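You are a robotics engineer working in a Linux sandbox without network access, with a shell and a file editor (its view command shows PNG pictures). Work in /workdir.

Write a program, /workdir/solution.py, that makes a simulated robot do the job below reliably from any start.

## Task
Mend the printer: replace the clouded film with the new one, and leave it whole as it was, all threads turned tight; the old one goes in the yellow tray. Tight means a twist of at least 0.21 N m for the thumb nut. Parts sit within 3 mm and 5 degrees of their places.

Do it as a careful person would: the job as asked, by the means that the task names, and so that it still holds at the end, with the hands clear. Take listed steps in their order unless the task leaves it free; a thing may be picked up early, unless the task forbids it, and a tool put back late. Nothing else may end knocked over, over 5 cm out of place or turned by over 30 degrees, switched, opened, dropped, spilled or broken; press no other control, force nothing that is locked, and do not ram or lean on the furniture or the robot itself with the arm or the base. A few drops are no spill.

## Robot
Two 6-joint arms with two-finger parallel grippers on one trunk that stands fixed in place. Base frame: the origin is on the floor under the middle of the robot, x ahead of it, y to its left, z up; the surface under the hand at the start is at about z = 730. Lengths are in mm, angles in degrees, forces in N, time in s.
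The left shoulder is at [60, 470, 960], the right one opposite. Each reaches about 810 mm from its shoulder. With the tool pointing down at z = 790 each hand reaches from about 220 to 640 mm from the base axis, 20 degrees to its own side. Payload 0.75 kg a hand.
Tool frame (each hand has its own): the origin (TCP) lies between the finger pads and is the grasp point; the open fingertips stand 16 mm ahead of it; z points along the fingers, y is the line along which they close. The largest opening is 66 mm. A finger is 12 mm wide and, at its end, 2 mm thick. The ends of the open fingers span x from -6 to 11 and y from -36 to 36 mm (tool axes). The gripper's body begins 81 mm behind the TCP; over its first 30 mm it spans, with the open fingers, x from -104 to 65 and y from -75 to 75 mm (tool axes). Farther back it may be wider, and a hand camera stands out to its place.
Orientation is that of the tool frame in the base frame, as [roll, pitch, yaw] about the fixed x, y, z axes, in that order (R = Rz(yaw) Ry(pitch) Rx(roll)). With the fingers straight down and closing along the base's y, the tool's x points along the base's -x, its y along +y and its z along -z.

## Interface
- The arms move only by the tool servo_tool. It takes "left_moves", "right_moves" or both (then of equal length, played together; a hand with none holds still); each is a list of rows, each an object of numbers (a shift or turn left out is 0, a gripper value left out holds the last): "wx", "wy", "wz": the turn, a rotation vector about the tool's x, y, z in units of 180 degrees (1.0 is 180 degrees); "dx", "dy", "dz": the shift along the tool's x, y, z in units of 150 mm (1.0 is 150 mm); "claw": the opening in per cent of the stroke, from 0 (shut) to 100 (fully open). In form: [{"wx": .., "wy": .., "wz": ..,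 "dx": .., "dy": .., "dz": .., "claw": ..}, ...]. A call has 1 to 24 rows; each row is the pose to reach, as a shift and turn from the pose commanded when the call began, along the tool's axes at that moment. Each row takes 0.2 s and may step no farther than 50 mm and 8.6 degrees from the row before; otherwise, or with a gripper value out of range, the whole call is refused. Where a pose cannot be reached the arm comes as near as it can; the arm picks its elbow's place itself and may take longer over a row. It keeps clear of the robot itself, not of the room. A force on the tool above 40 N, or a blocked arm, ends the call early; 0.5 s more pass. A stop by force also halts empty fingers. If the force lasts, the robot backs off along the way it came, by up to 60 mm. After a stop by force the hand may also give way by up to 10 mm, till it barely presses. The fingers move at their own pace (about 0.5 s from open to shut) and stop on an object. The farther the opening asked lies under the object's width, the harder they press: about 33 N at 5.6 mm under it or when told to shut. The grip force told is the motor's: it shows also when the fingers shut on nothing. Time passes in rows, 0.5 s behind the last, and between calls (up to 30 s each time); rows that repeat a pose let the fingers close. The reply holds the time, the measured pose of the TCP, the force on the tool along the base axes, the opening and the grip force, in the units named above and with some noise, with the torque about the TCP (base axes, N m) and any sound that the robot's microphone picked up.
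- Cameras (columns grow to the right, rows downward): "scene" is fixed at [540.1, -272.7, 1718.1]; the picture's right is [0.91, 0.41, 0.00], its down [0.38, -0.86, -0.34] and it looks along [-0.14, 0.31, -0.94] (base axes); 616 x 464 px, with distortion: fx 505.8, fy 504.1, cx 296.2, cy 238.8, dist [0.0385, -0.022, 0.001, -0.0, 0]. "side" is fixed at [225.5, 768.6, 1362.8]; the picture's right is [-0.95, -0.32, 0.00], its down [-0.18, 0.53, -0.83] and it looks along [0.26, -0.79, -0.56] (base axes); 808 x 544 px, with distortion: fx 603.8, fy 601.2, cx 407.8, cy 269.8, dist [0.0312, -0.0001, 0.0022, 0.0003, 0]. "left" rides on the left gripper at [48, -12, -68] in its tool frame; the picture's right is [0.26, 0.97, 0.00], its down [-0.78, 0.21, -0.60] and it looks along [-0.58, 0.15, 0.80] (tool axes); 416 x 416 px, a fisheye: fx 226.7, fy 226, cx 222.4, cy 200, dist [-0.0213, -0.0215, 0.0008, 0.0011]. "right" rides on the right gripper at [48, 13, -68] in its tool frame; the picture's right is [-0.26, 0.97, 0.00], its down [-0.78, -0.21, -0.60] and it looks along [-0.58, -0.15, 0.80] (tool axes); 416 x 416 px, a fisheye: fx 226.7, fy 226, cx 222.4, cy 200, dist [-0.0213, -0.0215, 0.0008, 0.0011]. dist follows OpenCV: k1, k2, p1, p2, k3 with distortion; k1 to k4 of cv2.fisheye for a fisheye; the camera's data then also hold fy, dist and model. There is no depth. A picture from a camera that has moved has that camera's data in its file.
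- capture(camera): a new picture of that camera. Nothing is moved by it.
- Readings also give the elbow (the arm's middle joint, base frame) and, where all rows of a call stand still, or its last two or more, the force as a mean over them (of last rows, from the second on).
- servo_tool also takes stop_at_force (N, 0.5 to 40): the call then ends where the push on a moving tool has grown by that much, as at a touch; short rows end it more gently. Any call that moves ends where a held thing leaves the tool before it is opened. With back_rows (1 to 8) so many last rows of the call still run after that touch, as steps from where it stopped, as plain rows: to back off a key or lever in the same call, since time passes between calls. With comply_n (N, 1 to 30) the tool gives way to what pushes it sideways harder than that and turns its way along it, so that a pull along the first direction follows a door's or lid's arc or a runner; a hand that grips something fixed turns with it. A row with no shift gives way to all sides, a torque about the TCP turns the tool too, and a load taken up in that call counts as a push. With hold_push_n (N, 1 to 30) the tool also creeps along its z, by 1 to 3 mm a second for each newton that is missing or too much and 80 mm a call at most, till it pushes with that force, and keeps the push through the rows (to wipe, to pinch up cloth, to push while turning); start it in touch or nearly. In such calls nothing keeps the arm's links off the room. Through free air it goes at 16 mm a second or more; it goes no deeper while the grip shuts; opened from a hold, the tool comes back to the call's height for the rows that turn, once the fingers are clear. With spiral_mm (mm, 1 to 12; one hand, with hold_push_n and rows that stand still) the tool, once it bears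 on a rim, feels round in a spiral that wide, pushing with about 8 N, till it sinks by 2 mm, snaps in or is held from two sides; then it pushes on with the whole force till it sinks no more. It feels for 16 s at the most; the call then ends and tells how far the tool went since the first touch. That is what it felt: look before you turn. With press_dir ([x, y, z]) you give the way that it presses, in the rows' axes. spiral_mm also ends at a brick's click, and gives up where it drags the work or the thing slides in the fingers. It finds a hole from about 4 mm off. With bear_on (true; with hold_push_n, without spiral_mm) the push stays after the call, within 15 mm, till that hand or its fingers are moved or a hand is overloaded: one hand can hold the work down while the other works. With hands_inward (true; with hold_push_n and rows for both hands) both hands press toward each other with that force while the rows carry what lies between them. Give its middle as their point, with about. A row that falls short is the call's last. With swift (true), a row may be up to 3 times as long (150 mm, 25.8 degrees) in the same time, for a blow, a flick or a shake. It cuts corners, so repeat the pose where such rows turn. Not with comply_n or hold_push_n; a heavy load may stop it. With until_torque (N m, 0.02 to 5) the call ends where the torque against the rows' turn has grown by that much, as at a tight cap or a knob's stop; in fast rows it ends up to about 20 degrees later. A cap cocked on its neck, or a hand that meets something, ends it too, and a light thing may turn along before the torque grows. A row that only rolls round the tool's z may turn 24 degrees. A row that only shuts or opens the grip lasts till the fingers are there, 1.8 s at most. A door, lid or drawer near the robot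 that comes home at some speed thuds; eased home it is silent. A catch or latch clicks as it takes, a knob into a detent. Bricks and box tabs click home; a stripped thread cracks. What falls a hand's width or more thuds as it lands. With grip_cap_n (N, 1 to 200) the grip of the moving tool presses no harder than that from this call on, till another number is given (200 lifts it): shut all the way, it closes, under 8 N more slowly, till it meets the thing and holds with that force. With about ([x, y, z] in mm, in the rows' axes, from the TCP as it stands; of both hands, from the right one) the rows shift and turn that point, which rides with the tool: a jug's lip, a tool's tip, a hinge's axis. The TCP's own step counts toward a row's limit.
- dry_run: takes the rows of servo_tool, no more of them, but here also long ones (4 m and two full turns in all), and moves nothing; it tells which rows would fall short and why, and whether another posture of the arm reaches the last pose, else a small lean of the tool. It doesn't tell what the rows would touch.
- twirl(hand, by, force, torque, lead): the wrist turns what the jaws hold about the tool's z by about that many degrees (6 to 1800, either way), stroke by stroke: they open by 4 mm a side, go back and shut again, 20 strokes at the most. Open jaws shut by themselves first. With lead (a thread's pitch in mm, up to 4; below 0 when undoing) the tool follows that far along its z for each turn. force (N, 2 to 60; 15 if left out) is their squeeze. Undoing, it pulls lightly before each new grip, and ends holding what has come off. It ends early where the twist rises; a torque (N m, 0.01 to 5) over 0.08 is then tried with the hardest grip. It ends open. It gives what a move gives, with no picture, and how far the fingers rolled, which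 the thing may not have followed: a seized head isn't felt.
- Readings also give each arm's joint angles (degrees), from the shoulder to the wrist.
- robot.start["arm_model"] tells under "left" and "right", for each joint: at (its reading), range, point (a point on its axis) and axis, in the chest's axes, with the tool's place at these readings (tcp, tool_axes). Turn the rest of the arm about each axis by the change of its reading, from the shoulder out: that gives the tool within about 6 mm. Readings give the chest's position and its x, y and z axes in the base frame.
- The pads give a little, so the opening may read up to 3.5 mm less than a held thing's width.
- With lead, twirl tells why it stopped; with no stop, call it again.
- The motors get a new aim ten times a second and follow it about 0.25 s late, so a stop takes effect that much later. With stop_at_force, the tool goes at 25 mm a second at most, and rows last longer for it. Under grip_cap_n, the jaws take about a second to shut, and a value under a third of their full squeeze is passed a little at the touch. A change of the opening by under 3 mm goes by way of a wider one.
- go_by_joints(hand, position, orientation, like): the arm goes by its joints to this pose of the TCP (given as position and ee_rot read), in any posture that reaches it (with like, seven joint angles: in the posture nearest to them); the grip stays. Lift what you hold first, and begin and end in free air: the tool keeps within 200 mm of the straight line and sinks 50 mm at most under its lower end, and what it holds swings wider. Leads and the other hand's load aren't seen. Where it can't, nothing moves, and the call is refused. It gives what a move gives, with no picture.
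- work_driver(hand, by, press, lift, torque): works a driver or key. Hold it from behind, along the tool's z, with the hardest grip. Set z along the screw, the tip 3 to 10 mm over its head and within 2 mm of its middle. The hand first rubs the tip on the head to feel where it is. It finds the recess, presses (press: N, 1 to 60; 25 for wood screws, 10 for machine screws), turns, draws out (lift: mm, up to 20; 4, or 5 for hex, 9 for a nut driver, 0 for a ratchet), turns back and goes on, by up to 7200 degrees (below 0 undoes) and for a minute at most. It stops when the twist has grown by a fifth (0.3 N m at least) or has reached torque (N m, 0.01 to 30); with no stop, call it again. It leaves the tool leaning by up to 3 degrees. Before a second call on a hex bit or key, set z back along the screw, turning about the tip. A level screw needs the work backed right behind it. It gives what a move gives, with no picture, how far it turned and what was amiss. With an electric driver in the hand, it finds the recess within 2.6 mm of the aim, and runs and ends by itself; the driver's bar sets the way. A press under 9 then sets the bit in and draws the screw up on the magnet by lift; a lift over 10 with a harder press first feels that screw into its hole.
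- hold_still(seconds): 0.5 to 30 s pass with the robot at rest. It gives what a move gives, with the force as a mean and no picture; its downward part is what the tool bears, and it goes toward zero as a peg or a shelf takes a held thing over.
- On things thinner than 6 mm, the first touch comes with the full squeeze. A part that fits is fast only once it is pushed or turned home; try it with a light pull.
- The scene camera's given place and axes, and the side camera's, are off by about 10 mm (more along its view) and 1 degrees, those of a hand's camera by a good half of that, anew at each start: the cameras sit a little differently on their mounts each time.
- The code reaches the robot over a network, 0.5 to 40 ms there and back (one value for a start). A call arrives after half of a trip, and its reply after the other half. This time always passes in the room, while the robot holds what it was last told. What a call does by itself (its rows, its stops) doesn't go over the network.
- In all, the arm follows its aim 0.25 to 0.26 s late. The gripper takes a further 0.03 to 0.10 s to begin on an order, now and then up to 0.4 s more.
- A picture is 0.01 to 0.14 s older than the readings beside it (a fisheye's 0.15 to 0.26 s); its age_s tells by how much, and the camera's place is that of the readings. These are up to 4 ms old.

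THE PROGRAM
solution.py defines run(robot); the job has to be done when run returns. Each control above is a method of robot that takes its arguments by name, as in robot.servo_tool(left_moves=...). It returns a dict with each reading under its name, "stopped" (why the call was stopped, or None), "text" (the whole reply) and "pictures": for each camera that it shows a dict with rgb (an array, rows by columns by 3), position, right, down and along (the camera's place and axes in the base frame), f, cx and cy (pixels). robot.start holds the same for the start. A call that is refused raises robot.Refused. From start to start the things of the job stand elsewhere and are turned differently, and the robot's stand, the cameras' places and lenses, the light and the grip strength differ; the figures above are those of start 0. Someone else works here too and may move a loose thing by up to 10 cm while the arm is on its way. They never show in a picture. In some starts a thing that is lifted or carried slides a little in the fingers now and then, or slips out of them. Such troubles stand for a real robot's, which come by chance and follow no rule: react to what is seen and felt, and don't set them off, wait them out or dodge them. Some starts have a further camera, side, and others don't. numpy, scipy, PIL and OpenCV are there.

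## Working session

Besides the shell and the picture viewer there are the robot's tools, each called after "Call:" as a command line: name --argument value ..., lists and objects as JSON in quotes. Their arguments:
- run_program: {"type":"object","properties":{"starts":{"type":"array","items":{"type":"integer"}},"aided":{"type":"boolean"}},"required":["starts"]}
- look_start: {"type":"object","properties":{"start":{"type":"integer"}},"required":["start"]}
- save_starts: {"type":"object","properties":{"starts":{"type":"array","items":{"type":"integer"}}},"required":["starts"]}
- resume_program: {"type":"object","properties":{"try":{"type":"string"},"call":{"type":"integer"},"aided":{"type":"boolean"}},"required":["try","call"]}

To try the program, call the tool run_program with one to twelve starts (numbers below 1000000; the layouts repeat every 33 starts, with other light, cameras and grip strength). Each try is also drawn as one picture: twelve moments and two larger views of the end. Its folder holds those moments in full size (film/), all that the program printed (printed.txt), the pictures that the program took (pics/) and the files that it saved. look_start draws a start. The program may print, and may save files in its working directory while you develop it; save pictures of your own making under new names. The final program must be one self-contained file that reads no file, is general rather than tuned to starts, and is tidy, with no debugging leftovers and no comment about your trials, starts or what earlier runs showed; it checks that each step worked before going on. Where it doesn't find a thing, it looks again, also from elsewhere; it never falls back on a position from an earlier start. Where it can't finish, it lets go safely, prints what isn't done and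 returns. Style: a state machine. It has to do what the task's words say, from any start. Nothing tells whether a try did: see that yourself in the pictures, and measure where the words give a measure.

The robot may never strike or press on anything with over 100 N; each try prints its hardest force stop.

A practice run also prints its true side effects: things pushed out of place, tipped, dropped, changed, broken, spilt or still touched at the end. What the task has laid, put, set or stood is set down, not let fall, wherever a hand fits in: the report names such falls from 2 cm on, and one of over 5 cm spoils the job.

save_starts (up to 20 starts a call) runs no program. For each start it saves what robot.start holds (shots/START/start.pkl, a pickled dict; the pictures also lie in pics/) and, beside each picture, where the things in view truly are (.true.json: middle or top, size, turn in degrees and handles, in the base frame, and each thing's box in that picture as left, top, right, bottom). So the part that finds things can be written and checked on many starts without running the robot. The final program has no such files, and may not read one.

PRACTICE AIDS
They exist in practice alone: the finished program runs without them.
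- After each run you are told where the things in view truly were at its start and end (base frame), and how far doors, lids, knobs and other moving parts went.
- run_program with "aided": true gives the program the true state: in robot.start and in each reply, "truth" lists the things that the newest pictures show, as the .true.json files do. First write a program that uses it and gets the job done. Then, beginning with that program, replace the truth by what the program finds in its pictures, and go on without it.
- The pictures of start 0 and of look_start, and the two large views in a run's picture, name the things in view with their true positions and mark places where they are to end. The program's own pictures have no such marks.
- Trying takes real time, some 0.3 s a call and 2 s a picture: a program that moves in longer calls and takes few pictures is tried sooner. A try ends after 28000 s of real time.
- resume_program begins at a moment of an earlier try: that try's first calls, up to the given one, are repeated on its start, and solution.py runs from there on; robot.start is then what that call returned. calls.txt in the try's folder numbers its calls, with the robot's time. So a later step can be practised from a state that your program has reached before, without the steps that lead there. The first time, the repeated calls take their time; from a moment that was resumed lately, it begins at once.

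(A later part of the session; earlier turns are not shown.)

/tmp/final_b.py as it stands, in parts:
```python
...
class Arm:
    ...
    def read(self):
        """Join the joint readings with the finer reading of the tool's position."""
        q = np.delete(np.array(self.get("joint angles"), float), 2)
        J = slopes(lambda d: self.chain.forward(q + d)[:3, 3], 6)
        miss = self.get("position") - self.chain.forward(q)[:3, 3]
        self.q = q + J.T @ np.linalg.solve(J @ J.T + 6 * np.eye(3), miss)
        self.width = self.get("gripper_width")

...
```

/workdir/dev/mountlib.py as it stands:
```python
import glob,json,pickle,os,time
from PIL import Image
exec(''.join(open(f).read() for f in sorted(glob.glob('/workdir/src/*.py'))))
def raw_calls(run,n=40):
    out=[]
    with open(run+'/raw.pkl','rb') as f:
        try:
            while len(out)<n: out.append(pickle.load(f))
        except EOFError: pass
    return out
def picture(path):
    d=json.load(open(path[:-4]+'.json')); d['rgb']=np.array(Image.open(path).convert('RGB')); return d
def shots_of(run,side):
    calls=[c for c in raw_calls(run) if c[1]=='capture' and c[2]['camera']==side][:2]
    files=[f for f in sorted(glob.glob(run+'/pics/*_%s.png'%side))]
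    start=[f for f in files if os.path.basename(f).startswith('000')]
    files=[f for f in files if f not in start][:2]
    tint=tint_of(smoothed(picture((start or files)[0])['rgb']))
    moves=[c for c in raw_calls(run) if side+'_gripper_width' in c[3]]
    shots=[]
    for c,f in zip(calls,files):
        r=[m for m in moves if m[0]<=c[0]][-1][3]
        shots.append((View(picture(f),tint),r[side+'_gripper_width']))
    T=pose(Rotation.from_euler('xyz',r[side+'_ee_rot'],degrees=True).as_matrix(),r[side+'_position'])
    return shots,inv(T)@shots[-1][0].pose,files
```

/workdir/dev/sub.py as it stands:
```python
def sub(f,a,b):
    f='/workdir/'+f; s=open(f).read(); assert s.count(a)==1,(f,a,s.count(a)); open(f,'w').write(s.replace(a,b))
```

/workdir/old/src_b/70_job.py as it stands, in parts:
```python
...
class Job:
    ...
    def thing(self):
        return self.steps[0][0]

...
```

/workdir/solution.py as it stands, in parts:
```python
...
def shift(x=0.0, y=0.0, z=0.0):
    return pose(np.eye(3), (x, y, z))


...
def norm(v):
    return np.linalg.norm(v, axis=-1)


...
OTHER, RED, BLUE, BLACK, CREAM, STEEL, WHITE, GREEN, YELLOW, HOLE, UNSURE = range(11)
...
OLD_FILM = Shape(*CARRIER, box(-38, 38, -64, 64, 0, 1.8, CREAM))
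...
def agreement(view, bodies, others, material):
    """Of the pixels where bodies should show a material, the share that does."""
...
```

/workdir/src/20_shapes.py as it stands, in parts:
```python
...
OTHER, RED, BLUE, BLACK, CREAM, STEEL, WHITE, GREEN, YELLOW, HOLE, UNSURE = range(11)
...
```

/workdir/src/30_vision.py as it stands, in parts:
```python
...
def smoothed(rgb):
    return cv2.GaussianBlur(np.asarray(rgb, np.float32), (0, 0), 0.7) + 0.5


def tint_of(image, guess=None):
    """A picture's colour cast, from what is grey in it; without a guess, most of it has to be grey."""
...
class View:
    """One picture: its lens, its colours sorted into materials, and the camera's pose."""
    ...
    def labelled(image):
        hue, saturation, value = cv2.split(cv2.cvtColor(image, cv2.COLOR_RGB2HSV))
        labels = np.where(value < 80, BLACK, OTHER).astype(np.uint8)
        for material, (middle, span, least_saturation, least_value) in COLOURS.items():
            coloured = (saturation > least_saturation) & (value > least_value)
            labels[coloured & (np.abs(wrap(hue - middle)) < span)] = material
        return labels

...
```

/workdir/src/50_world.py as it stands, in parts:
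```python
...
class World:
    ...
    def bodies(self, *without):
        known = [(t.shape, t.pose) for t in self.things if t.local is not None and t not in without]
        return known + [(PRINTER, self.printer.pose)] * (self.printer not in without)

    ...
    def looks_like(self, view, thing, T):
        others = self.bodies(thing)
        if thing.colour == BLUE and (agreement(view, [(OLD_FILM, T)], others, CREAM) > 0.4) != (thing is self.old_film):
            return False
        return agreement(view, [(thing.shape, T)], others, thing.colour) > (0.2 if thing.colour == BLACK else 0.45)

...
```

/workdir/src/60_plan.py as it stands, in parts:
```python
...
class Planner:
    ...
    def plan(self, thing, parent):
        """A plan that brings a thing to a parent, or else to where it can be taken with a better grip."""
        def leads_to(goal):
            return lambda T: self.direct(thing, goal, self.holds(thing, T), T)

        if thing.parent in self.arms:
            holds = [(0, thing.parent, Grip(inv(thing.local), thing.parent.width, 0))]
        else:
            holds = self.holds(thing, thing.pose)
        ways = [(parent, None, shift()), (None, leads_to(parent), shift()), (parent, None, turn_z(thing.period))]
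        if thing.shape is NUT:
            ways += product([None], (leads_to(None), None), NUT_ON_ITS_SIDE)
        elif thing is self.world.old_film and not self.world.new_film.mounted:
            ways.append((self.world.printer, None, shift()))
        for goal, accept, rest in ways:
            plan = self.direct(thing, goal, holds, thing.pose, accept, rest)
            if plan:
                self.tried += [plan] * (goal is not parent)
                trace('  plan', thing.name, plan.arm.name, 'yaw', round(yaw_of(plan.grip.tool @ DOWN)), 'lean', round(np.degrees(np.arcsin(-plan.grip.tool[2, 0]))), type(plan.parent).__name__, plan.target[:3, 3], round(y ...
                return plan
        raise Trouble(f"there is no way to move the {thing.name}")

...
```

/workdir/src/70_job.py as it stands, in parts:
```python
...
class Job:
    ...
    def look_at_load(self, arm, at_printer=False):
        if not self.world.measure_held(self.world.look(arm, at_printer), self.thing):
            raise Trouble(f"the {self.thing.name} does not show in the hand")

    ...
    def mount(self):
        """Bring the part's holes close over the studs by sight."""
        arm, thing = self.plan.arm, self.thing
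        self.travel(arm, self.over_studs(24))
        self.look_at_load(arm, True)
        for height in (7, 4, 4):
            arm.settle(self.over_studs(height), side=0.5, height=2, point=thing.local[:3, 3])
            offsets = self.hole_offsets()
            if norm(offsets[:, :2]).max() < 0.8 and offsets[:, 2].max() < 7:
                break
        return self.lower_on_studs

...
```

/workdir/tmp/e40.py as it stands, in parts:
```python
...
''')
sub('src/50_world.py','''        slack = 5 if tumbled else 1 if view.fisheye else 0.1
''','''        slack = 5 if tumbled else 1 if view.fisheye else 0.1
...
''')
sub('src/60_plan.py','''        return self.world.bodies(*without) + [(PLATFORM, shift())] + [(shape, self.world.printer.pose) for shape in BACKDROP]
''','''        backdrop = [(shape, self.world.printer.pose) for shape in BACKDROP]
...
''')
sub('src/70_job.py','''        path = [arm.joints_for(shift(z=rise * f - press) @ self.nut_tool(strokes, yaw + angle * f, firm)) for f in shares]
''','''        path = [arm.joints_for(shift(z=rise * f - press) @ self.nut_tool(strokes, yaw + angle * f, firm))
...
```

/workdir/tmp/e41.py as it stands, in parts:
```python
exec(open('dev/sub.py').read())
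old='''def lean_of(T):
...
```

```bash
cd /workdir && cat runs/0{29,40,46,49,52,56,60}_start*/printed.txt | sort | uniq -c | sort -rn | head -40; nproc; export OMP_NUM_THREADS=1 OPENBLAS_NUM_THREADS=1; cat > /tmp/t2.py <<'EOF'
exec(open('/workdir/dev/mountlib.py').read())
from multiprocessing import Pool
def tint2(image, guess):
    tint, unclipped = guess, (image.max(2) < 240) & (View.labelled(image/guess)!=CREAM)
    for most in (0.3, 0.12):
        _, saturation, value = cv2.split(cv2.cvtColor(image / tint, cv2.COLOR_RGB2HSV))
        grey = image[(saturation < most) & (value > 30) & unclipped]
        if len(grey) > 500:
            tint = np.median(grey / grey[:, 1:2], axis=0)
    return tint
def one(run):
    out=[]
    for side in ('left','right'):
        files=sorted(glob.glob(run+'/pics/*_%s.png'%side))
        t0=tint_of(smoothed(picture(files[0])['rgb']))
        A=[];B=[]
        for f in files[1::2]:
            im=smoothed(picture(f)['rgb'])
            A.append(tint_of(im,t0)); B.append(tint2(im,t0))
        A=np.array(A);B=np.array(B)
        a=A[:,0]/A[:,2]; b=B[:,0]/B[:,2]; m=np.median(a)
        out.append((os.path.basename(run),side,t0[0]/t0[2]/m,a.min()/m,a.max()/m,b.min()/m,b.max()/m,m))
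    return out
if __name__=='__main__':
    runs=sorted(glob.glob('/workdir/runs/05[26]_start*')+glob.glob('/workdir/runs/060_start*'))
    with Pool(4) as p: res=sum(p.map(one,runs),[])
    X=np.array([r[2:] for r in res])
    print('cols: t0, old min, old max, new min, new max (red/blue relative to median), median')
    for q in (0,5,50,95,100): print(q,np.percentile(X,q,axis=0).round(3))
EOF
time python3 /tmp/t2.py
```

```text
     81 The new film is in, both thumb nuts are tight, and the clouded film lies in the tray.
      8 pick: there is no way to move the left thumb nut
      8 mount: the printer is not where it was
      8 find_printer: the printer is not in sight
      5 pick: the frame has moved
      4 pick: the right thumb nut has moved
      3 pick: the new film has moved
      3 pick: the left thumb nut has moved
      3 pick: the frame sticks on the studs
      3 pick: the clouded film does not show in the hand
      3 The printer is not mended.
      3 Not done: the right thumb nut is not screwed on tight.
      3 Not done: the left thumb nut is not screwed on tight.
      2 Not done: the new film is not fitted.
      2 Not done: the frame is not fitted.
      2 Not done: the clouded film is not laid in the tray.
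      1 unscrew: stopped in row 1 (left hand): the force on the tool passed its limit at 40 N (the readings are from after the stop); the commanded pose is now the measured one
      1 set_down: stopped in row 24 (left hand): the held thing left the tool; the commanded pose is now the measured one
      1 screw_on: stopped in row 9 (left hand): the force on the tool passed its limit at 40 N (the readings are from after the stop); the commanded pose is now the measured one
      1 screw_on: stopped in row 11 (left hand): the force on the tool passed its limit at 40 N (the readings are from after the stop); the commanded pose is now the measured one
      1 recover: stopped in row 1 (right hand): the held thing left the tool; the commanded pose is now the measured one
      1 pick: the printer is not where it was
      1 pick: the new film does not show in the hand
      1 pick: the left thumb nut is not where it was
      1 pick: stopped in row 4 (right hand): the force on the tool passed its limit at 40 N (the readings are from after the stop); the commanded pose is now the measured one
      1 pick: stopped in row 4 (left hand): the force on the tool passed its limit at 40 N (the readings are from after the stop); the commanded pose is now the measured one
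      1 mount: stopped in row 12 (right hand): the force on the tool passed its limit at 40 N (the readings are from after the stop); the commanded pose is now the measured one
      1 lower_on_studs: stopped in row 11 (right hand): the force on the tool passed its limit at 40 N (the readings are from after the stop); the commanded pose is now the measured one
2
cols: t0, old min, old max, new min, new max (red/blue relative to median), median
0 [0.93 0.91 1.   0.91 1.   0.85]
5 [0.99 0.95 1.01 0.95 1.01 0.94]
50 [1.01 0.97 1.04 0.97 1.04 1.06]
95 [1.04 0.98 1.06 0.98 1.06 1.21]
100 [1.05 0.99 1.07 0.99 1.07 1.28]
real	1m12.352s
user	1m58.509s
sys	0m16.171s
```

```bash
cd /workdir && cp -r src old/s61 && python3 - <<'EOF'
exec(open('dev/sub.py').read())
sub('src/50_world.py','''        others = self.bodies(thing)
        if thing.colour == BLUE and (agreement(view, [(OLD_FILM, T)], others, CREAM) > 0.4) != (thing is self.old_film):
            return False
''','''        """Whether a thing's colour shows at T. A film that was lost or has moved must also have the right window."""
        others = self.bodies(thing)
        if thing.colour == BLUE and (thing.lost or norm((T - thing.pose)[:3, 3]) > 40):
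            if (agreement(view, [(OLD_FILM, T)], others, CREAM) > 0.4) != (thing is self.old_film):
                return False
''')
sub('src/60_plan.py','''        elif thing is self.world.old_film and not self.world.new_film.mounted:
            ways.append((self.world.printer, None, shift()))
''','''        elif thing is self.world.old_film:
            ways += [(self.world.tray, None, shift())] * (not self.world.tray.lost)
            ways += [(self.world.printer, None, shift())] * (not self.world.new_film.mounted)
''')
sub('src/70_job.py','''        self.look_at_load(arm, True)
        for height in (7, 4, 4):''','''        self.look_at_load(arm, at_printer=thing is not self.world.old_film)
        for height in (7, 4, 4):''')
EOF
python3 final.py | grep -v "in top"; grep -nE "LOG|trace|DBG|checkpoint|pickle|open\(|truth" solution.py; diff old/final_f.py solution.py; sed -n 1,60p dev/mc3.py; grep -l "pick: the new film does not show in the hand\|pick: the left thumb nut is not where it was" runs/0{29,40,46,49,52,56,60}_start*/printed.txt
```

```text
unused globals ['run']
unused methods []
unused attrs set()
unused in propose {'score'}
long [] lines 1904 trailing []
1124a1125
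>         """Whether a thing's colour shows at T. A film that was lost or has moved must also have the right window."""
1126,1127c1127,1129
<         if thing.colour == BLUE and (agreement(view, [(OLD_FILM, T)], others, CREAM) > 0.4) != (thing is self.old_film):
<             return False
---
>         if thing.colour == BLUE and (thing.lost or norm((T - thing.pose)[:3, 3]) > 40):
>             if (agreement(view, [(OLD_FILM, T)], others, CREAM) > 0.4) != (thing is self.old_film):
>                 return False
1377,1378c1379,1381
<         elif thing is self.world.old_film and not self.world.new_film.mounted:
<             ways.append((self.world.printer, None, shift()))
---
>         elif thing is self.world.old_film:
>             ways += [(self.world.tray, None, shift())] * (not self.world.tray.lost)
>             ways += [(self.world.printer, None, shift())] * (not self.world.new_film.mounted)
1665c1668
<         self.look_at_load(arm, True)
---
>         self.look_at_load(arm, at_printer=thing is not self.world.old_film)
# whole fake jobs with the new film, the frame or a nut moved at random before its pick
exec(open('/workdir/dev/fake.py').read().split("if __name__")[0])
import io,contextlib
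trace=lambda *a: None
pick0=Job.pick
Job.find=lambda self: None
def one(i,seed):
    rng=np.random.default_rng([i,seed]);r=Fake(i);job=Job(r);patch(r,job);w=job.world;done=set();moves=[]
    def pick(self):
        th=self.thing
        if th.parent is None and th not in done:
            done.add(th);T0=th.pose;free=room_in(~footprint(w.bodies(th)+[(s,w.printer.pose) for s in BACKDROP]))
            for k in range(50):
                a=rng.uniform(0,6.3);d=rng.uniform(30,100);T=shift(d*np.cos(a),d*np.sin(a))@T0@turn_z(rng.uniform(-20,20));fp=footprint([(th.shape,T)])
                if fp.any() and free[fp].min()>5 and apply(T,th.shape.points)[:,0].min()>w.printer.x[0]-235:
                    th.put(T);moves.append((th.name,T[:2,3].round(),round(yaw_of(T))));break
        return pick0(self)
    Job.pick=pick
    with contextlib.redirect_stdout(io.StringIO()) as s: job.run()
    out=s.getvalue()
    print(i,seed,'ok' if out.startswith('The new') else (moves,sorted(set(out.split('\n')))),flush=True)
for seed in map(int,sys.argv[1].split(',')):
    for i in sys.argv[2:]: one(int(i),seed)
runs/049_start733/printed.txt
runs/056_start756/printed.txt
```

```bash
cd /workdir && cp solution.py old/final_g.py; head runs/049_start733/printed.txt runs/056_start756/printed.txt; wc -l runs/049_start733/calls.txt runs/056_start756/calls.txt; ls runs/049_start733/pics/*scene.png runs/056_start756/pics/*scene.png | xargs -n1 basename | tr '\n' ' '
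```

```text
==> runs/049_start733/printed.txt <==
lower_on_studs: stopped in row 11 (right hand): the force on the tool passed its limit at 40 N (the readings are from after the stop); the commanded pose is now the measured one
pick: the left thumb nut is not where it was
The new film is in, both thumb nuts are tight, and the clouded film lies in the tray.

==> runs/056_start756/printed.txt <==
pick: the new film does not show in the hand
recover: stopped in row 1 (right hand): the held thing left the tool; the commanded pose is now the measured one
The new film is in, both thumb nuts are tight, and the clouded film lies in the tray.
  627 runs/049_start733/calls.txt
  466 runs/056_start756/calls.txt
 1093 total
000_scene.png 015_scene.png 034_scene.png 094_scene.png 256_scene.png 288_scene.png 318_scene.png 387_scene.png 389_scene.png 393_scene.png 426_scene.png 558_scene.png 567_scene.png 569_scene.png 572_scene.png 652_scene.png 672_scene.png 677_scene.png 000_scene.png 015_scene.png 034_scene.png 092_scene.png 152_scene.png 183_scene.png 218_scene.png 235_scene.png 237_scene.png 240_scene.png 282_scene.png 328_scene.png 406_scene.png 480_scene.png 502_scene.png 507_scene.png 
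```

Call:
run_program --starts '[770,773,774,775,776,777,778,779,780,781,782,783]'

```text
start 770: the program ran to its end; ended at 750 s after 542 calls; force stops 0; side effects: none; picture: runs/061_start770/film.png
truly, at the start (base frame, mm): new film middle [373.0, -285.0, 740.0], turned 30.0 degrees; vat frame middle [433.0, 25.0, 809.0], turned -90.0 degrees; thumb nut middle [433.0, 111.0, 832.0], turned -90.0 degrees; thumb nut middle [433.0, -61.0, 832.0], turned -90.0 degrees; clouded film middle [423.0, 25.0, 800.0], turned -90.0 degrees; yellow tray top [405.0, 275.0, 734.0], turned -90.0 degrees; small printer middle [455.0, 25.0, 837.0], turned -90.0 degrees; yellow tray middle [405.0, 275.0, 742.0], turned -90.0 degrees; vat film leaflet middle [731.0, 187.0, 863.0], turned -98.0 degrees
truly, at the end (base frame, mm): new film middle [424.0, 27.0, 800.0], turned -88.0 degrees; vat frame middle [435.0, 27.0, 809.0], turned -89.0 degrees; thumb nut middle [432.0, 112.0, 832.0], turned -83.0 degrees; thumb nut middle [437.0, -60.0, 832.0], turned 58.0 degrees; clouded film middle [415.0, 275.0, 744.0], turned 0.0 degrees; yellow tray top [405.0, 275.0, 734.0], turned -90.0 degrees; deckhouse middle [460.0, -548.0, 747.0], turned -95.0 degrees; ballast block middle [380.0, -575.0, 739.0], turned -82.0 degrees; magnet tin middle [455.0, 560.0, 738.0], turned -98.0 degrees; printed van middle [335.0, 565.0, 739.0], turned 10.0 degrees; towing bollard middle [545.0, -505.0, 743.0], turned -98.0 degrees; towing winch middle [550.0, -585.0, 744.0], turned -80.0 degrees; brown parts box right side middle [383.0, 666.0, 731.0], turned to 0.0 degrees (shut 90.0, open 0.0); brown parts box right back ear middle [467.0, 666.0, 731.0], turned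 to 0.0 degrees (shut 90.0, open 0.0); yellow tray middle [405.0, 275.0, 742.0], turned -90.0 degrees; brown parts box right lid wing middle [549.0, 677.0, 731.0], turned to 0.0 degrees (shut 90.0, open 0.0)
truly, parts that move: brown parts box right side turns from 90 (shut) to 0 (open) degrees: 0 at the start, 0 to 0 on the way, 0 at the end; brown parts box right back ear turns from 90 (shut) to 0 (open) degrees: 0 at the start, 0 to 0 on the way, 0 at the end; brown parts box right front ear turns from 90 (shut) to 0 (open) degrees: -0 at the start, -0 to -0 on the way, -0 at the end; brown parts box right lid wing turns from 90 (shut) to 0 (open) degrees: 0 at the start, 0 to 0 on the way, 0 at the end; brown parts box back wall turns from 90 (shut) to 0 (open) degrees: -0 at the start, -0 to -0 on the way, -0 at the end
tighten: the left thumb nut does not get tight
The new film is in, both thumb nuts are tight, and the clouded film lies in the tray.

start 773: the program ran to its end; ended at 657 s after 446 calls; force stops 0; side effects: none; picture: runs/061_start773/film.png
truly, at the start (base frame, mm): new film middle [426.0, -343.0, 740.0], turned -93.0 degrees; vat frame middle [433.0, -25.0, 809.0], turned -90.0 degrees; thumb nut middle [433.0, 61.0, 832.0], turned -90.0 degrees; thumb nut middle [433.0, -111.0, 832.0], turned -90.0 degrees; clouded film middle [423.0, -25.0, 800.0], turned -90.0 degrees; yellow tray top [405.0, 225.0, 734.0], turned -90.0 degrees; yellow tray middle [405.0, 225.0, 742.0], turned -90.0 degrees; small printer middle [455.0, -25.0, 837.0], turned -90.0 degrees; vat film leaflet middle [711.0, 203.0, 863.0], turned -79.0 degrees
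truly, at the end (base frame, mm): new film middle [422.0, -24.0, 800.0], turned -90.0 degrees; vat frame middle [433.0, -24.0, 809.0], turned -91.0 degrees; thumb nut middle [433.0, 61.0, 832.0], turned -139.0 degrees; thumb nut middle [433.0, -111.0, 832.0], turned 43.0 degrees; clouded film middle [413.0, 226.0, 744.0], turned 0.0 degrees; yellow tray top [405.0, 225.0, 734.0], turned -90.0 degrees; printed van middle [335.0, 515.0, 739.0], turned 10.0 degrees; magnet tin middle [455.0, 510.0, 738.0], turned -98.0 degrees; deckhouse middle [460.0, -598.0, 747.0], turned -95.0 degrees; ballast block middle [380.0, -625.0, 739.0], turned -82.0 degrees; brown parts box right side middle [383.0, 616.0, 731.0], turned to 0.0 degrees (shut 90.0, open 0.0); towing bollard middle [545.0, -555.0, 743.0], turned -98.0 degrees; brown parts box right back ear middle [467.0, 616.0, 731.0], turned to 0.0 degrees (shut 90.0, open 0.0); towing winch middle [550.0, -635.0, 744.0], turned -80.0 degrees; brown parts box right lid wing middle [549.0, 627.0, 731.0], turned to 0.0 degrees (shut 90.0, open 0.0); brown parts box middle [383.0, 720.0, 731.0], turned -90.0 degrees
truly, parts that move: brown parts box right side turns from 90 (shut) to 0 (open) degrees: 0 at the start, 0 to 0 on the way, 0 at the end; brown parts box right back ear turns from 90 (shut) to 0 (open) degrees: 0 at the start, 0 to 0 on the way, 0 at the end; brown parts box right front ear turns from 90 (shut) to 0 (open) degrees: -0 at the start, -0 to -0 on the way, -0 at the end; brown parts box right lid wing turns from 90 (shut) to 0 (open) degrees: 0 at the start, 0 to 0 on the way, 0 at the end; brown parts box back wall turns from 90 (shut) to 0 (open) degrees: -0 at the start, -0 to -0 on the way, -0 at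 the end; brown parts box front wall turns from 90 (shut) to 0 (open) degrees: -0 at the start, -0 to -0 on the way, -0 at the end; brown parts box lid turns from 90 (shut) to 0 (open) degrees: -0 at the start, -0 to -0 on the way, -0 at the end
The new film is in, both thumb nuts are tight, and the clouded film lies in the tray.

start 774: the program ran to its end; ended at 739 s after 430 calls; force stops 0; side effects: none; picture: runs/061_start774/film.png
truly, at the start (base frame, mm): new film middle [309.0, -315.0, 740.0], turned 130.0 degrees; vat frame middle [383.0, -25.0, 809.0], turned -90.0 degrees; thumb nut middle [383.0, 61.0, 832.0], turned -90.0 degrees; thumb nut middle [383.0, -111.0, 832.0], turned -90.0 degrees; clouded film middle [373.0, -25.0, 800.0], turned -90.0 degrees; yellow tray top [355.0, 225.0, 734.0], turned -90.0 degrees; yellow tray middle [355.0, 225.0, 742.0], turned -90.0 degrees; small printer middle [405.0, -25.0, 837.0], turned -90.0 degrees; vat film leaflet middle [658.0, 213.0, 863.0], turned -100.0 degrees
truly, at the end (base frame, mm): new film middle [373.0, -25.0, 800.0], turned -90.0 degrees; vat frame middle [384.0, -24.0, 809.0], turned -90.0 degrees; thumb nut middle [383.0, 61.0, 832.0], turned 10.0 degrees; thumb nut middle [383.0, -111.0, 832.0], turned 73.0 degrees; clouded film middle [359.0, 227.0, 744.0], turned 0.0 degrees; yellow tray top [355.0, 225.0, 734.0], turned -90.0 degrees; magnet tin middle [405.0, 510.0, 738.0], turned -98.0 degrees; deckhouse middle [410.0, -598.0, 747.0], turned -95.0 degrees; towing bollard middle [495.0, -555.0, 743.0], turned -98.0 degrees; printed van middle [285.0, 515.0, 739.0], turned 10.0 degrees; brown parts box right back ear middle [417.0, 616.0,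 731.0], turned to 0.0 degrees (shut 90.0, open 0.0); ballast block middle [330.0, -625.0, 739.0], turned -82.0 degrees; brown parts box right side middle [333.0, 616.0, 731.0], turned to 0.0 degrees (shut 90.0, open 0.0); towing winch middle [500.0, -635.0, 744.0], turned -80.0 degrees; brown parts box right lid wing middle [499.0, 627.0, 731.0], turned to 0.0 degrees (shut 90.0, open 0.0); brown parts box right front ear middle [247.0, 616.0, 731.0], turned to -0.0 degrees (shut 90.0, open 0.0)
truly, parts that move: brown parts box right back ear turns from 90 (shut) to 0 (open) degrees: 0 at the start, 0 to 0 on the way, 0 at the end; brown parts box right side turns from 90 (shut) to 0 (open) degrees: 0 at the start, 0 to 0 on the way, 0 at the end; brown parts box right lid wing turns from 90 (shut) to 0 (open) degrees: 0 at the start, 0 to 0 on the way, 0 at the end; brown parts box right front ear turns from 90 (shut) to 0 (open) degrees: -0 at the start, -0 to -0 on the way, -0 at the end; brown parts box back wall turns from 90 (shut) to 0 (open) degrees: -0 at the start, -0 to -0 on the way, -0 at the end; brown parts box lid turns from 90 (shut) to 0 (open) degrees: -0 at the start, -0 to -0 on the way, -0 at the end
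pick: stopped in row 6 (right hand): the held thing left the tool; the commanded pose is now the measured one
The new film is in, both thumb nuts are tight, and the clouded film lies in the tray.

start 775: the program ran to its end; ended at 905 s after 586 calls; force stops 0; side effects: none; picture: runs/061_start775/film.png
truly, at the start (base frame, mm): new film middle [388.0, -398.0, 740.0], turned 74.0 degrees; vat frame middle [433.0, -75.0, 809.0], turned -90.0 degrees; thumb nut middle [433.0, 11.0, 832.0], turned -90.0 degrees; thumb nut middle [433.0, -161.0, 832.0], turned -90.0 degrees; clouded film middle [423.0, -75.0, 800.0], turned -90.0 degrees; yellow tray top [405.0, 175.0, 734.0], turned -90.0 degrees; small printer middle [455.0, -75.0, 837.0], turned -90.0 degrees; yellow tray middle [405.0, 175.0, 742.0], turned -90.0 degrees; vat film leaflet middle [693.0, 226.0, 863.0], turned -96.0 degrees
truly, at the end (base frame, mm): new film middle [422.0, -75.0, 800.0], turned -90.0 degrees; vat frame middle [431.0, -75.0, 809.0], turned -90.0 degrees; thumb nut middle [431.0, 11.0, 832.0], turned -11.0 degrees; thumb nut middle [432.0, -161.0, 832.0], turned 66.0 degrees; clouded film middle [408.0, 170.0, 744.0], turned -180.0 degrees; yellow tray top [405.0, 175.0, 734.0], turned -90.0 degrees; magnet tin middle [455.0, 460.0, 738.0], turned -98.0 degrees; printed van middle [335.0, 465.0, 739.0], turned 10.0 degrees; brown parts box right side middle [383.0, 566.0, 731.0], turned to 0.0 degrees (shut 90.0, open 0.0); brown parts box right back ear middle [467.0, 566.0, 731.0], turned to 0.0 degrees (shut 90.0, open 0.0); brown parts box right front ear middle [297.0, 566.0, 731.0], turned to -0.0 degrees (shut 90.0, open 0.0); deckhouse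 middle [460.0, -648.0, 747.0], turned -95.0 degrees; ballast block middle [380.0, -675.0, 739.0], turned -82.0 degrees; brown parts box right lid wing middle [549.0, 577.0, 731.0], turned to 0.0 degrees (shut 90.0, open 0.0); towing bollard middle [545.0, -605.0, 743.0], turned -98.0 degrees; brown parts box middle [383.0, 670.0, 731.0], turned -90.0 degrees
truly, parts that move: brown parts box right side turns from 90 (shut) to 0 (open) degrees: 0 at the start, 0 to 0 on the way, 0 at the end; brown parts box right back ear turns from 90 (shut) to 0 (open) degrees: 0 at the start, 0 to 0 on the way, 0 at the end; brown parts box right front ear turns from 90 (shut) to 0 (open) degrees: -0 at the start, -0 to -0 on the way, -0 at the end; brown parts box right lid wing turns from 90 (shut) to 0 (open) degrees: 0 at the start, 0 to 0 on the way, 0 at the end; brown parts box back wall turns from 90 (shut) to 0 (open) degrees: -0 at the start, -0 to -0 on the way, -0 at the end; brown parts box front wall turns from 90 (shut) to 0 (open) degrees: -0 at the start, -0 to -0 on the way, -0 at the end; brown parts box lid turns from 90 (shut) to 0 (open) degrees: -0 at the start, -0 to -0 on the way, -0 at the end; brown parts box left side turns from 90 (shut) to 0 (open) degrees: 0 at the start, 0 to 0 on the way, 0 at the end
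The new film is in, both thumb nuts are tight, and the clouded film lies in the tray.

start 776: the program ran to its end; ended at 643 s after 410 calls; force stops 0; side effects: none; picture: runs/061_start776/film.png
truly, at the start (base frame, mm): new film middle [357.0, -146.0, 740.0], turned -4.0 degrees; vat frame middle [383.0, 25.0, 809.0], turned -90.0 degrees; thumb nut middle [383.0, 111.0, 832.0], turned -90.0 degrees; thumb nut middle [383.0, -61.0, 832.0], turned -90.0 degrees; clouded film middle [373.0, 25.0, 800.0], turned -90.0 degrees; yellow tray top [355.0, 275.0, 734.0], turned -90.0 degrees; small printer middle [405.0, 25.0, 837.0], turned -90.0 degrees; yellow tray middle [355.0, 275.0, 742.0], turned -90.0 degrees; vat film leaflet middle [664.0, 214.0, 863.0], turned -97.0 degrees
truly, at the end (base frame, mm): new film middle [373.0, 24.0, 800.0], turned -90.0 degrees; vat frame middle [383.0, 25.0, 809.0], turned -90.0 degrees; thumb nut middle [383.0, 111.0, 832.0], turned 40.0 degrees; thumb nut middle [383.0, -61.0, 832.0], turned 80.0 degrees; clouded film middle [357.0, 278.0, 744.0], turned 0.0 degrees; yellow tray top [355.0, 275.0, 734.0], turned -90.0 degrees; deckhouse middle [410.0, -548.0, 747.0], turned -95.0 degrees; magnet tin middle [405.0, 560.0, 738.0], turned -98.0 degrees; towing bollard middle [495.0, -505.0, 743.0], turned -98.0 degrees; towing winch middle [500.0, -585.0, 744.0], turned -80.0 degrees; printed van middle [285.0, 565.0, 739.0], turned 10.0 degrees; brown parts box right back ear middle [417.0, 666.0, 731.0], turned to 0.0 degrees (shut 90.0, open 0.0); brown parts box right side middle [333.0, 666.0, 731.0], turned to 0.0 degrees (shut 90.0, open 0.0); brown parts box right lid wing middle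 [499.0, 677.0, 731.0], turned to 0.0 degrees (shut 90.0, open 0.0); yellow tray middle [355.0, 275.0, 742.0], turned -90.0 degrees; brown parts box right front ear middle [246.0, 666.0, 731.0], turned to -0.0 degrees (shut 90.0, open 0.0)
truly, parts that move: brown parts box right back ear turns from 90 (shut) to 0 (open) degrees: 0 at the start, 0 to 0 on the way, 0 at the end; brown parts box right side turns from 90 (shut) to 0 (open) degrees: 0 at the start, 0 to 0 on the way, 0 at the end; brown parts box right lid wing turns from 90 (shut) to 0 (open) degrees: 0 at the start, 0 to 0 on the way, 0 at the end; brown parts box right front ear turns from 90 (shut) to 0 (open) degrees: -0 at the start, -0 to -0 on the way, -0 at the end; brown parts box back wall turns from 90 (shut) to 0 (open) degrees: -0 at the start, -0 to -0 on the way, -0 at the end
The new film is in, both thumb nuts are tight, and the clouded film lies in the tray.

start 777: the program ran to its end; ended at 681 s after 434 calls; force stops 0; side effects: none; picture: runs/061_start777/film.png
truly, at the start (base frame, mm): new film middle [405.0, -123.0, 740.0], turned 142.0 degrees; vat frame middle [383.0, 75.0, 809.0], turned -90.0 degrees; thumb nut middle [383.0, 161.0, 832.0], turned -90.0 degrees; thumb nut middle [383.0, -11.0, 832.0], turned -90.0 degrees; clouded film middle [373.0, 75.0, 800.0], turned -90.0 degrees; yellow tray top [355.0, 325.0, 734.0], turned -90.0 degrees; small printer middle [405.0, 75.0, 837.0], turned -90.0 degrees; yellow tray middle [355.0, 325.0, 742.0], turned -90.0 degrees; vat film leaflet middle [701.0, 342.0, 863.0], turned -84.0 degrees; magnet tin middle [405.0, 610.0, 738.0], turned -98.0 degrees; printed van middle [285.0, 615.0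, 739.0], turned 10.0 degrees; sealed resin bottle middle [740.0, -150.0, 822.0], turned -98.0 degrees
truly, at the end (base frame, mm): new film middle [375.0, 76.0, 800.0], turned -89.0 degrees; vat frame middle [385.0, 76.0, 809.0], turned -89.0 degrees; thumb nut middle [383.0, 161.0, 832.0], turned -113.0 degrees; thumb nut middle [386.0, -11.0, 832.0], turned -156.0 degrees; clouded film middle [360.0, 326.0, 744.0], turned 0.0 degrees; yellow tray top [355.0, 325.0, 734.0], turned -90.0 degrees; deckhouse middle [410.0, -498.0, 747.0], turned -95.0 degrees; magnet tin middle [405.0, 610.0, 738.0], turned -98.0 degrees; towing winch middle [500.0, -535.0, 744.0], turned -80.0 degrees; towing bollard middle [495.0, -455.0, 743.0], turned -98.0 degrees; printed van middle [285.0, 615.0, 739.0], turned 10.0 degrees; yellow tray middle [355.0, 325.0, 742.0], turned -90.0 degrees; brown parts box right back ear middle [417.0, 716.0, 731.0], turned to 0.0 degrees (shut 90.0, open 0.0); brown parts box right side middle [333.0, 716.0, 731.0], turned to 0.0 degrees (shut 90.0, open 0.0); vat film leaflet middle [701.0, 342.0, 863.0], turned -84.0 degrees; brown parts box right lid wing middle [499.0, 727.0, 731.0], turned to 0.0 degrees (shut 90.0, open 0.0)
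truly, parts that move: brown parts box right back ear turns from 90 (shut) to 0 (open) degrees: 0 at the start, 0 to 0 on the way, 0 at the end; brown parts box right side turns from 90 (shut) to 0 (open) degrees: 0 at the start, 0 to 0 on the way, 0 at the end; brown parts box right lid wing turns from 90 (shut) to 0 (open) degrees: 0 at the start, 0 to 0 on the way, 0 at the end; brown parts box right front ear turns from 90 (shut) to 0 (open) degrees: -0 at the start, -0 to -0 on the way, -0 at the end
The new film is in, both thumb nuts are tight, and the clouded film lies in the tray.

start 778: the program ran to its end; ended at 651 s after 417 calls; force stops 0; side effects: none; picture: runs/061_start778/film.png
truly, at the start (base frame, mm): new film middle [332.0, -214.0, 740.0], turned 11.0 degrees; vat frame middle [383.0, -25.0, 809.0], turned -90.0 degrees; thumb nut middle [383.0, 61.0, 832.0], turned -90.0 degrees; thumb nut middle [383.0, -111.0, 832.0], turned -90.0 degrees; clouded film middle [373.0, -25.0, 800.0], turned -90.0 degrees; yellow tray top [355.0, 225.0, 734.0], turned -90.0 degrees; small printer middle [405.0, -25.0, 837.0], turned -90.0 degrees; yellow tray middle [355.0, 225.0, 742.0], turned -90.0 degrees; vat film leaflet middle [680.0, 272.0, 863.0], turned -91.0 degrees
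truly, at the end (base frame, mm): new film middle [373.0, -24.0, 800.0], turned -90.0 degrees; vat frame middle [383.0, -25.0, 809.0], turned -90.0 degrees; thumb nut middle [383.0, 61.0, 832.0], turned -111.0 degrees; thumb nut middle [383.0, -111.0, 832.0], turned 169.0 degrees; clouded film middle [357.0, 226.0, 744.0], turned 0.0 degrees; yellow tray top [355.0, 225.0, 734.0], turned -90.0 degrees; magnet tin middle [405.0, 510.0, 738.0], turned -98.0 degrees; printed van middle [285.0, 515.0, 739.0], turned 10.0 degrees; towing bollard middle [495.0, -555.0, 743.0], turned -98.0 degrees; brown parts box right back ear middle [417.0, 616.0, 731.0], turned to 0.0 degrees (shut 90.0, open 0.0); brown parts box right side middle [333.0, 616.0, 731.0], turned to 0.0 degrees (shut 90.0, open 0.0); ballast block middle [330.0, -625.0, 739.0], turned -82.0 degrees; towing winch middle [500.0, -635.0, 744.0], turned -80.0 degrees; brown parts box right lid wing middle [499.0, 627.0, 731.0], turned to 0.0 degrees (shut 90.0, open 0.0); brown parts box right front ear middle [247.0, 616.0, 731.0], turned to -0.0 degrees (shut 90.0, open 0.0); brown parts box back wall middle [418.0, 720.0, 731.0], turned to -0.0 degrees (shut 90.0, open 0.0)
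truly, parts that move: brown parts box right back ear turns from 90 (shut) to 0 (open) degrees: 0 at the start, 0 to 0 on the way, 0 at the end; brown parts box right side turns from 90 (shut) to 0 (open) degrees: 0 at the start, 0 to 0 on the way, 0 at the end; brown parts box right lid wing turns from 90 (shut) to 0 (open) degrees: 0 at the start, 0 to 0 on the way, 0 at the end; brown parts box right front ear turns from 90 (shut) to 0 (open) degrees: -0 at the start, -0 to -0 on the way, -0 at the end; brown parts box back wall turns from 90 (shut) to 0 (open) degrees: -0 at the start, -0 to -0 on the way, -0 at the end; brown parts box lid turns from 90 (shut) to 0 (open) degrees: -0 at the start, -0 to -0 on the way, -0 at the end; brown parts box front wall turns from 90 (shut) to 0 (open) degrees: -0 at the start, -0 to -0 on the way, -0 at the end
The new film is in, both thumb nuts are tight, and the clouded film lies in the tray.

start 779: the program ran to its end; ended at 645 s after 423 calls; force stops 0; side effects: none; picture: runs/061_start779/film.png
truly, at the start (base frame, mm): new film middle [474.0, -210.0, 740.0], turned -9.0 degrees; vat frame middle [433.0, -25.0, 809.0], turned -90.0 degrees; thumb nut middle [433.0, 61.0, 832.0], turned -90.0 degrees; thumb nut middle [433.0, -111.0, 832.0], turned -90.0 degrees; clouded film middle [423.0, -25.0, 800.0], turned -90.0 degrees; yellow tray top [405.0, 225.0, 734.0], turned -90.0 degrees; yellow tray middle [405.0, 225.0, 742.0], turned -90.0 degrees; small printer middle [455.0, -25.0, 837.0], turned -90.0 degrees; vat film leaflet middle [703.0, 113.0, 863.0], turned -100.0 degrees; sealed resin bottle middle [790.0, -250.0, 822.0], turned -98.0 degrees
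truly, at the end (base frame, mm): new film middle [423.0, -24.0, 800.0], turned -90.0 degrees; vat frame middle [434.0, -24.0, 809.0], turned -90.0 degrees; thumb nut middle [433.0, 61.0, 832.0], turned 161.0 degrees; thumb nut middle [433.0, -111.0, 832.0], turned 74.0 degrees; clouded film middle [411.0, 228.0, 744.0], turned 0.0 degrees; yellow tray top [405.0, 225.0, 734.0], turned -90.0 degrees; magnet tin middle [455.0, 510.0, 738.0], turned -98.0 degrees; printed van middle [335.0, 515.0, 739.0], turned 10.0 degrees; deckhouse middle [460.0, -598.0, 747.0], turned -95.0 degrees; ballast block middle [380.0, -625.0, 739.0], turned -82.0 degrees; brown parts box right side middle [383.0, 616.0, 731.0], turned to 0.0 degrees (shut 90.0, open 0.0); brown parts box right back ear middle [467.0, 616.0, 731.0], turned to 0.0 degrees (shut 90.0, open 0.0); towing bollard middle [545.0, -555.0, 743.0], turned -98.0 degrees; towing winch middle [550.0, -635.0, 744.0], turned -80.0 degrees; brown parts box right lid wing middle [549.0, 627.0, 731.0], turned to 0.0 degrees (shut 90.0, open 0.0); brown parts box lid middle [547.0, 720.0, 731.0], turned to -0.0 degrees (shut 90.0, open 0.0)
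truly, parts that move: brown parts box right side turns from 90 (shut) to 0 (open) degrees: 0 at the start, 0 to 0 on the way, 0 at the end; brown parts box right back ear turns from 90 (shut) to 0 (open) degrees: 0 at the start, 0 to 0 on the way, 0 at the end; brown parts box right front ear turns from 90 (shut) to 0 (open) degrees: -0 at the start, -0 to -0 on the way, -0 at the end; brown parts box right lid wing turns from 90 (shut) to 0 (open) degrees: 0 at the start, 0 to 0 on the way, 0 at the end; brown parts box back wall turns from 90 (shut) to 0 (open) degrees: -0 at the start, -0 to -0 on the way, -0 at the end; brown parts box front wall turns from 90 (shut) to 0 (open) degrees: -0 at the start, -0 to -0 on the way, -0 at the end; brown parts box lid turns from 90 (shut) to 0 (open) degrees: -0 at the start, -0 to -0 on the way, -0 at the end
The new film is in, both thumb nuts are tight, and the clouded film lies in the tray.

start 780: the program ran to its end; ended at 702 s after 479 calls; force stops 0; side effects: none; picture: runs/061_start780/film.png
truly, at the start (base frame, mm): new film middle [513.0, -184.0, 740.0], turned -31.0 degrees; vat frame middle [433.0, 25.0, 809.0], turned -90.0 degrees; thumb nut middle [433.0, 111.0, 832.0], turned -90.0 degrees; thumb nut middle [433.0, -61.0, 832.0], turned -90.0 degrees; clouded film middle [423.0, 25.0, 800.0], turned -90.0 degrees; yellow tray top [405.0, 275.0, 734.0], turned -90.0 degrees; yellow tray middle [405.0, 275.0, 742.0], turned -90.0 degrees; small printer middle [455.0, 25.0, 837.0], turned -90.0 degrees; vat film leaflet middle [688.0, 186.0, 863.0], turned -96.0 degrees
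truly, at the end (base frame, mm): new film middle [422.0, 24.0, 800.0], turned -90.0 degrees; vat frame middle [433.0, 25.0, 809.0], turned -90.0 degrees; thumb nut middle [433.0, 111.0, 832.0], turned -137.0 degrees; thumb nut middle [432.0, -61.0, 832.0], turned 106.0 degrees; clouded film middle [410.0, 277.0, 744.0], turned 0.0 degrees; yellow tray top [405.0, 275.0, 734.0], turned -90.0 degrees; deckhouse middle [460.0, -548.0, 747.0], turned -95.0 degrees; printed van middle [335.0, 565.0, 739.0], turned 10.0 degrees; magnet tin middle [455.0, 560.0, 738.0], turned -98.0 degrees; towing bollard middle [545.0, -505.0, 743.0], turned -98.0 degrees; towing winch middle [550.0, -585.0, 744.0], turned -80.0 degrees; brown parts box right side middle [383.0, 666.0, 731.0], turned to 0.0 degrees (shut 90.0, open 0.0); brown parts box right back ear middle [467.0, 666.0, 731.0], turned to 0.0 degrees (shut 90.0, open 0.0); brown parts box right front ear middle [297.0, 666.0, 731.0], turned to -0.0 degrees (shut 90.0, open 0.0); yellow tray middle [405.0, 275.0, 742.0], turned -90.0 degrees; brown parts box right lid wing middle [549.0, 677.0, 731.0], turned to 0.0 degrees (shut 90.0, open 0.0)
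truly, parts that move: brown parts box right side turns from 90 (shut) to 0 (open) degrees: 0 at the start, 0 to 0 on the way, 0 at the end; brown parts box right back ear turns from 90 (shut) to 0 (open) degrees: 0 at the start, 0 to 0 on the way, 0 at the end; brown parts box right front ear turns from 90 (shut) to 0 (open) degrees: -0 at the start, -0 to -0 on the way, -0 at the end; brown parts box right lid wing turns from 90 (shut) to 0 (open) degrees: 0 at the start, 0 to 0 on the way, 0 at the end; brown parts box back wall turns from 90 (shut) to 0 (open) degrees: -0 at the start, -0 to -0 on the way, -0 at the end; brown parts box front wall turns from 90 (shut) to 0 (open) degrees: -0 at the start, -0 to -0 on the way, -0 at the end
pick: the right thumb nut has moved
pick: the right thumb nut has moved
The new film is in, both thumb nuts are tight, and the clouded film lies in the tray.

start 781: the program ran to its end; ended at 638 s after 414 calls; force stops 0; side effects: none; picture: runs/061_start781/film.png
truly, at the start (base frame, mm): new film middle [434.0, -384.0, 740.0], turned 104.0 degrees; vat frame middle [383.0, -75.0, 809.0], turned -90.0 degrees; thumb nut middle [383.0, 11.0, 832.0], turned -90.0 degrees; thumb nut middle [383.0, -161.0, 832.0], turned -90.0 degrees; clouded film middle [373.0, -75.0, 800.0], turned -90.0 degrees; yellow tray top [355.0, 175.0, 734.0], turned -90.0 degrees; yellow tray middle [355.0, 175.0, 742.0], turned -90.0 degrees; small printer middle [405.0, -75.0, 837.0], turned -90.0 degrees
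truly, at the end (base frame, mm): new film middle [374.0, -75.0, 800.0], turned -90.0 degrees; vat frame middle [384.0, -74.0, 809.0], turned -90.0 degrees; thumb nut middle [383.0, 11.0, 832.0], turned 32.0 degrees; thumb nut middle [383.0, -161.0, 832.0], turned 7.0 degrees; clouded film middle [356.0, 170.0, 744.0], turned -180.0 degrees; yellow tray top [355.0, 175.0, 734.0], turned -90.0 degrees; magnet tin middle [405.0, 460.0, 738.0], turned -98.0 degrees; brown parts box right back ear middle [417.0, 566.0, 731.0], turned to 0.0 degrees (shut 90.0, open 0.0); brown parts box right side middle [333.0, 566.0, 731.0], turned to 0.0 degrees (shut 90.0, open 0.0); printed van middle [285.0, 465.0, 739.0], turned 10.0 degrees; deckhouse middle [410.0, -648.0, 747.0], turned -95.0 degrees; towing bollard middle [495.0, -605.0, 743.0], turned -98.0 degrees; brown parts box right lid wing middle [499.0, 577.0, 731.0], turned to 0.0 degrees (shut 90.0, open 0.0); brown parts box right front ear middle [247.0, 566.0, 731.0], turned to -0.0 degrees (shut 90.0, open 0.0); brown parts box back wall middle [418.0, 670.0, 731.0], turned to -0.0 degrees (shut 90.0, open 0.0); brown parts box middle [333.0, 670.0, 731.0], turned -90.0 degrees
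truly, parts that move: brown parts box right back ear turns from 90 (shut) to 0 (open) degrees: 0 at the start, 0 to 0 on the way, 0 at the end; brown parts box right side turns from 90 (shut) to 0 (open) degrees: 0 at the start, 0 to 0 on the way, 0 at the end; brown parts box right lid wing turns from 90 (shut) to 0 (open) degrees: 0 at the start, 0 to 0 on the way, 0 at the end; brown parts box right front ear turns from 90 (shut) to 0 (open) degrees: -0 at the start, -0 to -0 on the way, -0 at the end; brown parts box back wall turns from 90 (shut) to 0 (open) degrees: -0 at the start, -0 to -0 on the way, -0 at the end; brown parts box lid turns from 90 (shut) to 0 (open) degrees: -0 at the start, -0 to -0 on the way, -0 at the end; brown parts box front wall turns from 90 (shut) to 0 (open) degrees: -0 at the start, -0 to -0 on the way, -0 at the end
The new film is in, both thumb nuts are tight, and the clouded film lies in the tray.

start 782: the program ran to its end; ended at 726 s after 469 calls; force stops 0; side effects: none; picture: runs/061_start782/film.png
truly, at the start (base frame, mm): new film middle [472.0, -255.0, 740.0], turned -130.0 degrees; vat frame middle [383.0, -25.0, 809.0], turned -90.0 degrees; thumb nut middle [383.0, 61.0, 832.0], turned -90.0 degrees; thumb nut middle [383.0, -111.0, 832.0], turned -90.0 degrees; clouded film middle [373.0, -25.0, 800.0], turned -90.0 degrees; yellow tray top [355.0, 225.0, 734.0], turned -90.0 degrees; small printer middle [405.0, -25.0, 837.0], turned -90.0 degrees; yellow tray middle [355.0, 225.0, 742.0], turned -90.0 degrees; sealed resin bottle middle [740.0, -250.0, 822.0], turned -98.0 degrees
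truly, at the end (base frame, mm): new film middle [373.0, -24.0, 800.0], turned -90.0 degrees; vat frame middle [382.0, -26.0, 809.0], turned -90.0 degrees; thumb nut middle [383.0, 61.0, 832.0], turned 3.0 degrees; thumb nut middle [383.0, -111.0, 832.0], turned 11.0 degrees; clouded film middle [361.0, 225.0, 744.0], turned 0.0 degrees; yellow tray top [355.0, 225.0, 734.0], turned -90.0 degrees; magnet tin middle [405.0, 510.0, 738.0], turned -98.0 degrees; deckhouse middle [410.0, -598.0, 747.0], turned -95.0 degrees; printed van middle [285.0, 515.0, 739.0], turned 10.0 degrees; towing bollard middle [495.0, -555.0, 743.0], turned -98.0 degrees; brown parts box right back ear middle [417.0, 616.0, 731.0], turned to 0.0 degrees (shut 90.0, open 0.0); brown parts box right side middle [333.0, 616.0, 731.0], turned to 0.0 degrees (shut 90.0, open 0.0); ballast block middle [330.0, -625.0, 739.0], turned -82.0 degrees; towing winch middle [500.0, -635.0, 744.0], turned -80.0 degrees; brown parts box right lid wing middle [499.0, 627.0, 731.0], turned to 0.0 degrees (shut 90.0, open 0.0); brown parts box right front ear middle [246.0, 616.0, 731.0], turned to -0.0 degrees (shut 90.0, open 0.0)
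truly, parts that move: brown parts box right back ear turns from 90 (shut) to 0 (open) degrees: 0 at the start, 0 to 0 on the way, 0 at the end; brown parts box right side turns from 90 (shut) to 0 (open) degrees: 0 at the start, 0 to 0 on the way, 0 at the end; brown parts box right lid wing turns from 90 (shut) to 0 (open) degrees: 0 at the start, 0 to 0 on the way, 0 at the end; brown parts box right front ear turns from 90 (shut) to 0 (open) degrees: -0 at the start, -0 to -0 on the way, -0 at the end; brown parts box back wall turns from 90 (shut) to 0 (open) degrees: -0 at the start, -0 to -0 on the way, -0 at the end; brown parts box lid turns from 90 (shut) to 0 (open) degrees: -0 at the start, -0 to -0 on the way, -0 at the end; brown parts box front wall turns from 90 (shut) to 0 (open) degrees: -0 at the start, -0 to -0 on the way, -0 at the end
set_down: stopped in row 10 (right hand): the held thing left the tool; the commanded pose is now the measured one
The new film is in, both thumb nuts are tight, and the clouded film lies in the tray.

start 783: the program ran to its end; ended at 957 s after 648 calls; force stops 1, the hardest at 40 N; side effects: none; picture: runs/061_start783/film.png
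truly, at the start (base frame, mm): new film middle [555.0, -188.0, 740.0], turned -65.0 degrees; vat frame middle [483.0, 75.0, 809.0], turned -90.0 degrees; thumb nut middle [483.0, 161.0, 832.0], turned -90.0 degrees; thumb nut middle [483.0, -11.0, 832.0], turned -90.0 degrees; clouded film middle [473.0, 75.0, 800.0], turned -90.0 degrees; yellow tray top [455.0, 325.0, 734.0], turned -90.0 degrees; small printer middle [505.0, 75.0, 837.0], turned -90.0 degrees; yellow tray middle [455.0, 325.0, 742.0], turned -90.0 degrees
truly, at the end (base frame, mm): new film middle [472.0, 74.0, 800.0], turned -90.0 degrees; vat frame middle [481.0, 73.0, 809.0], turned -90.0 degrees; thumb nut middle [482.0, 160.0, 832.0], turned -15.0 degrees; thumb nut middle [482.0, -12.0, 832.0], turned -70.0 degrees; clouded film middle [459.0, 328.0, 744.0], turned 0.0 degrees; yellow tray top [455.0, 325.0, 734.0], turned -90.0 degrees; ballast block middle [430.0, -525.0, 739.0], turned -82.0 degrees; deckhouse middle [510.0, -498.0, 747.0], turned -95.0 degrees; printed van middle [385.0, 615.0, 739.0], turned 10.0 degrees; magnet tin middle [505.0, 610.0, 738.0], turned -98.0 degrees; yellow tray middle [455.0, 325.0, 742.0], turned -90.0 degrees; towing winch middle [600.0, -535.0, 744.0], turned -80.0 degrees; towing bollard middle [595.0, -455.0, 743.0], turned -98.0 degrees; brown parts box right side middle [433.0, 716.0, 731.0], turned to 0.0 degrees (shut 90.0, open 0.0); brown parts box right front ear middle [346.0, 716.0, 731.0], turned to -0.0 degrees (shut 90.0, open 0.0); brown parts box right back ear middle [517.0, 716.0, 731.0], turned to 0.0 degrees (shut 90.0, open 0.0)
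truly, parts that move: brown parts box right side turns from 90 (shut) to 0 (open) degrees: 0 at the start, 0 to 0 on the way, 0 at the end; brown parts box right front ear turns from 90 (shut) to 0 (open) degrees: -0 at the start, -0 to -0 on the way, -0 at the end; brown parts box right back ear turns from 90 (shut) to 0 (open) degrees: 0 at the start, 0 to 0 on the way, 0 at the end
lower_on_studs: stopped in row 9 (right hand): the force on the tool passed its limit at 40 N (the readings are from after the stop); the commanded pose is now the measured one
The new film is in, both thumb nuts are tight, and the clouded film lies in the tray.
```

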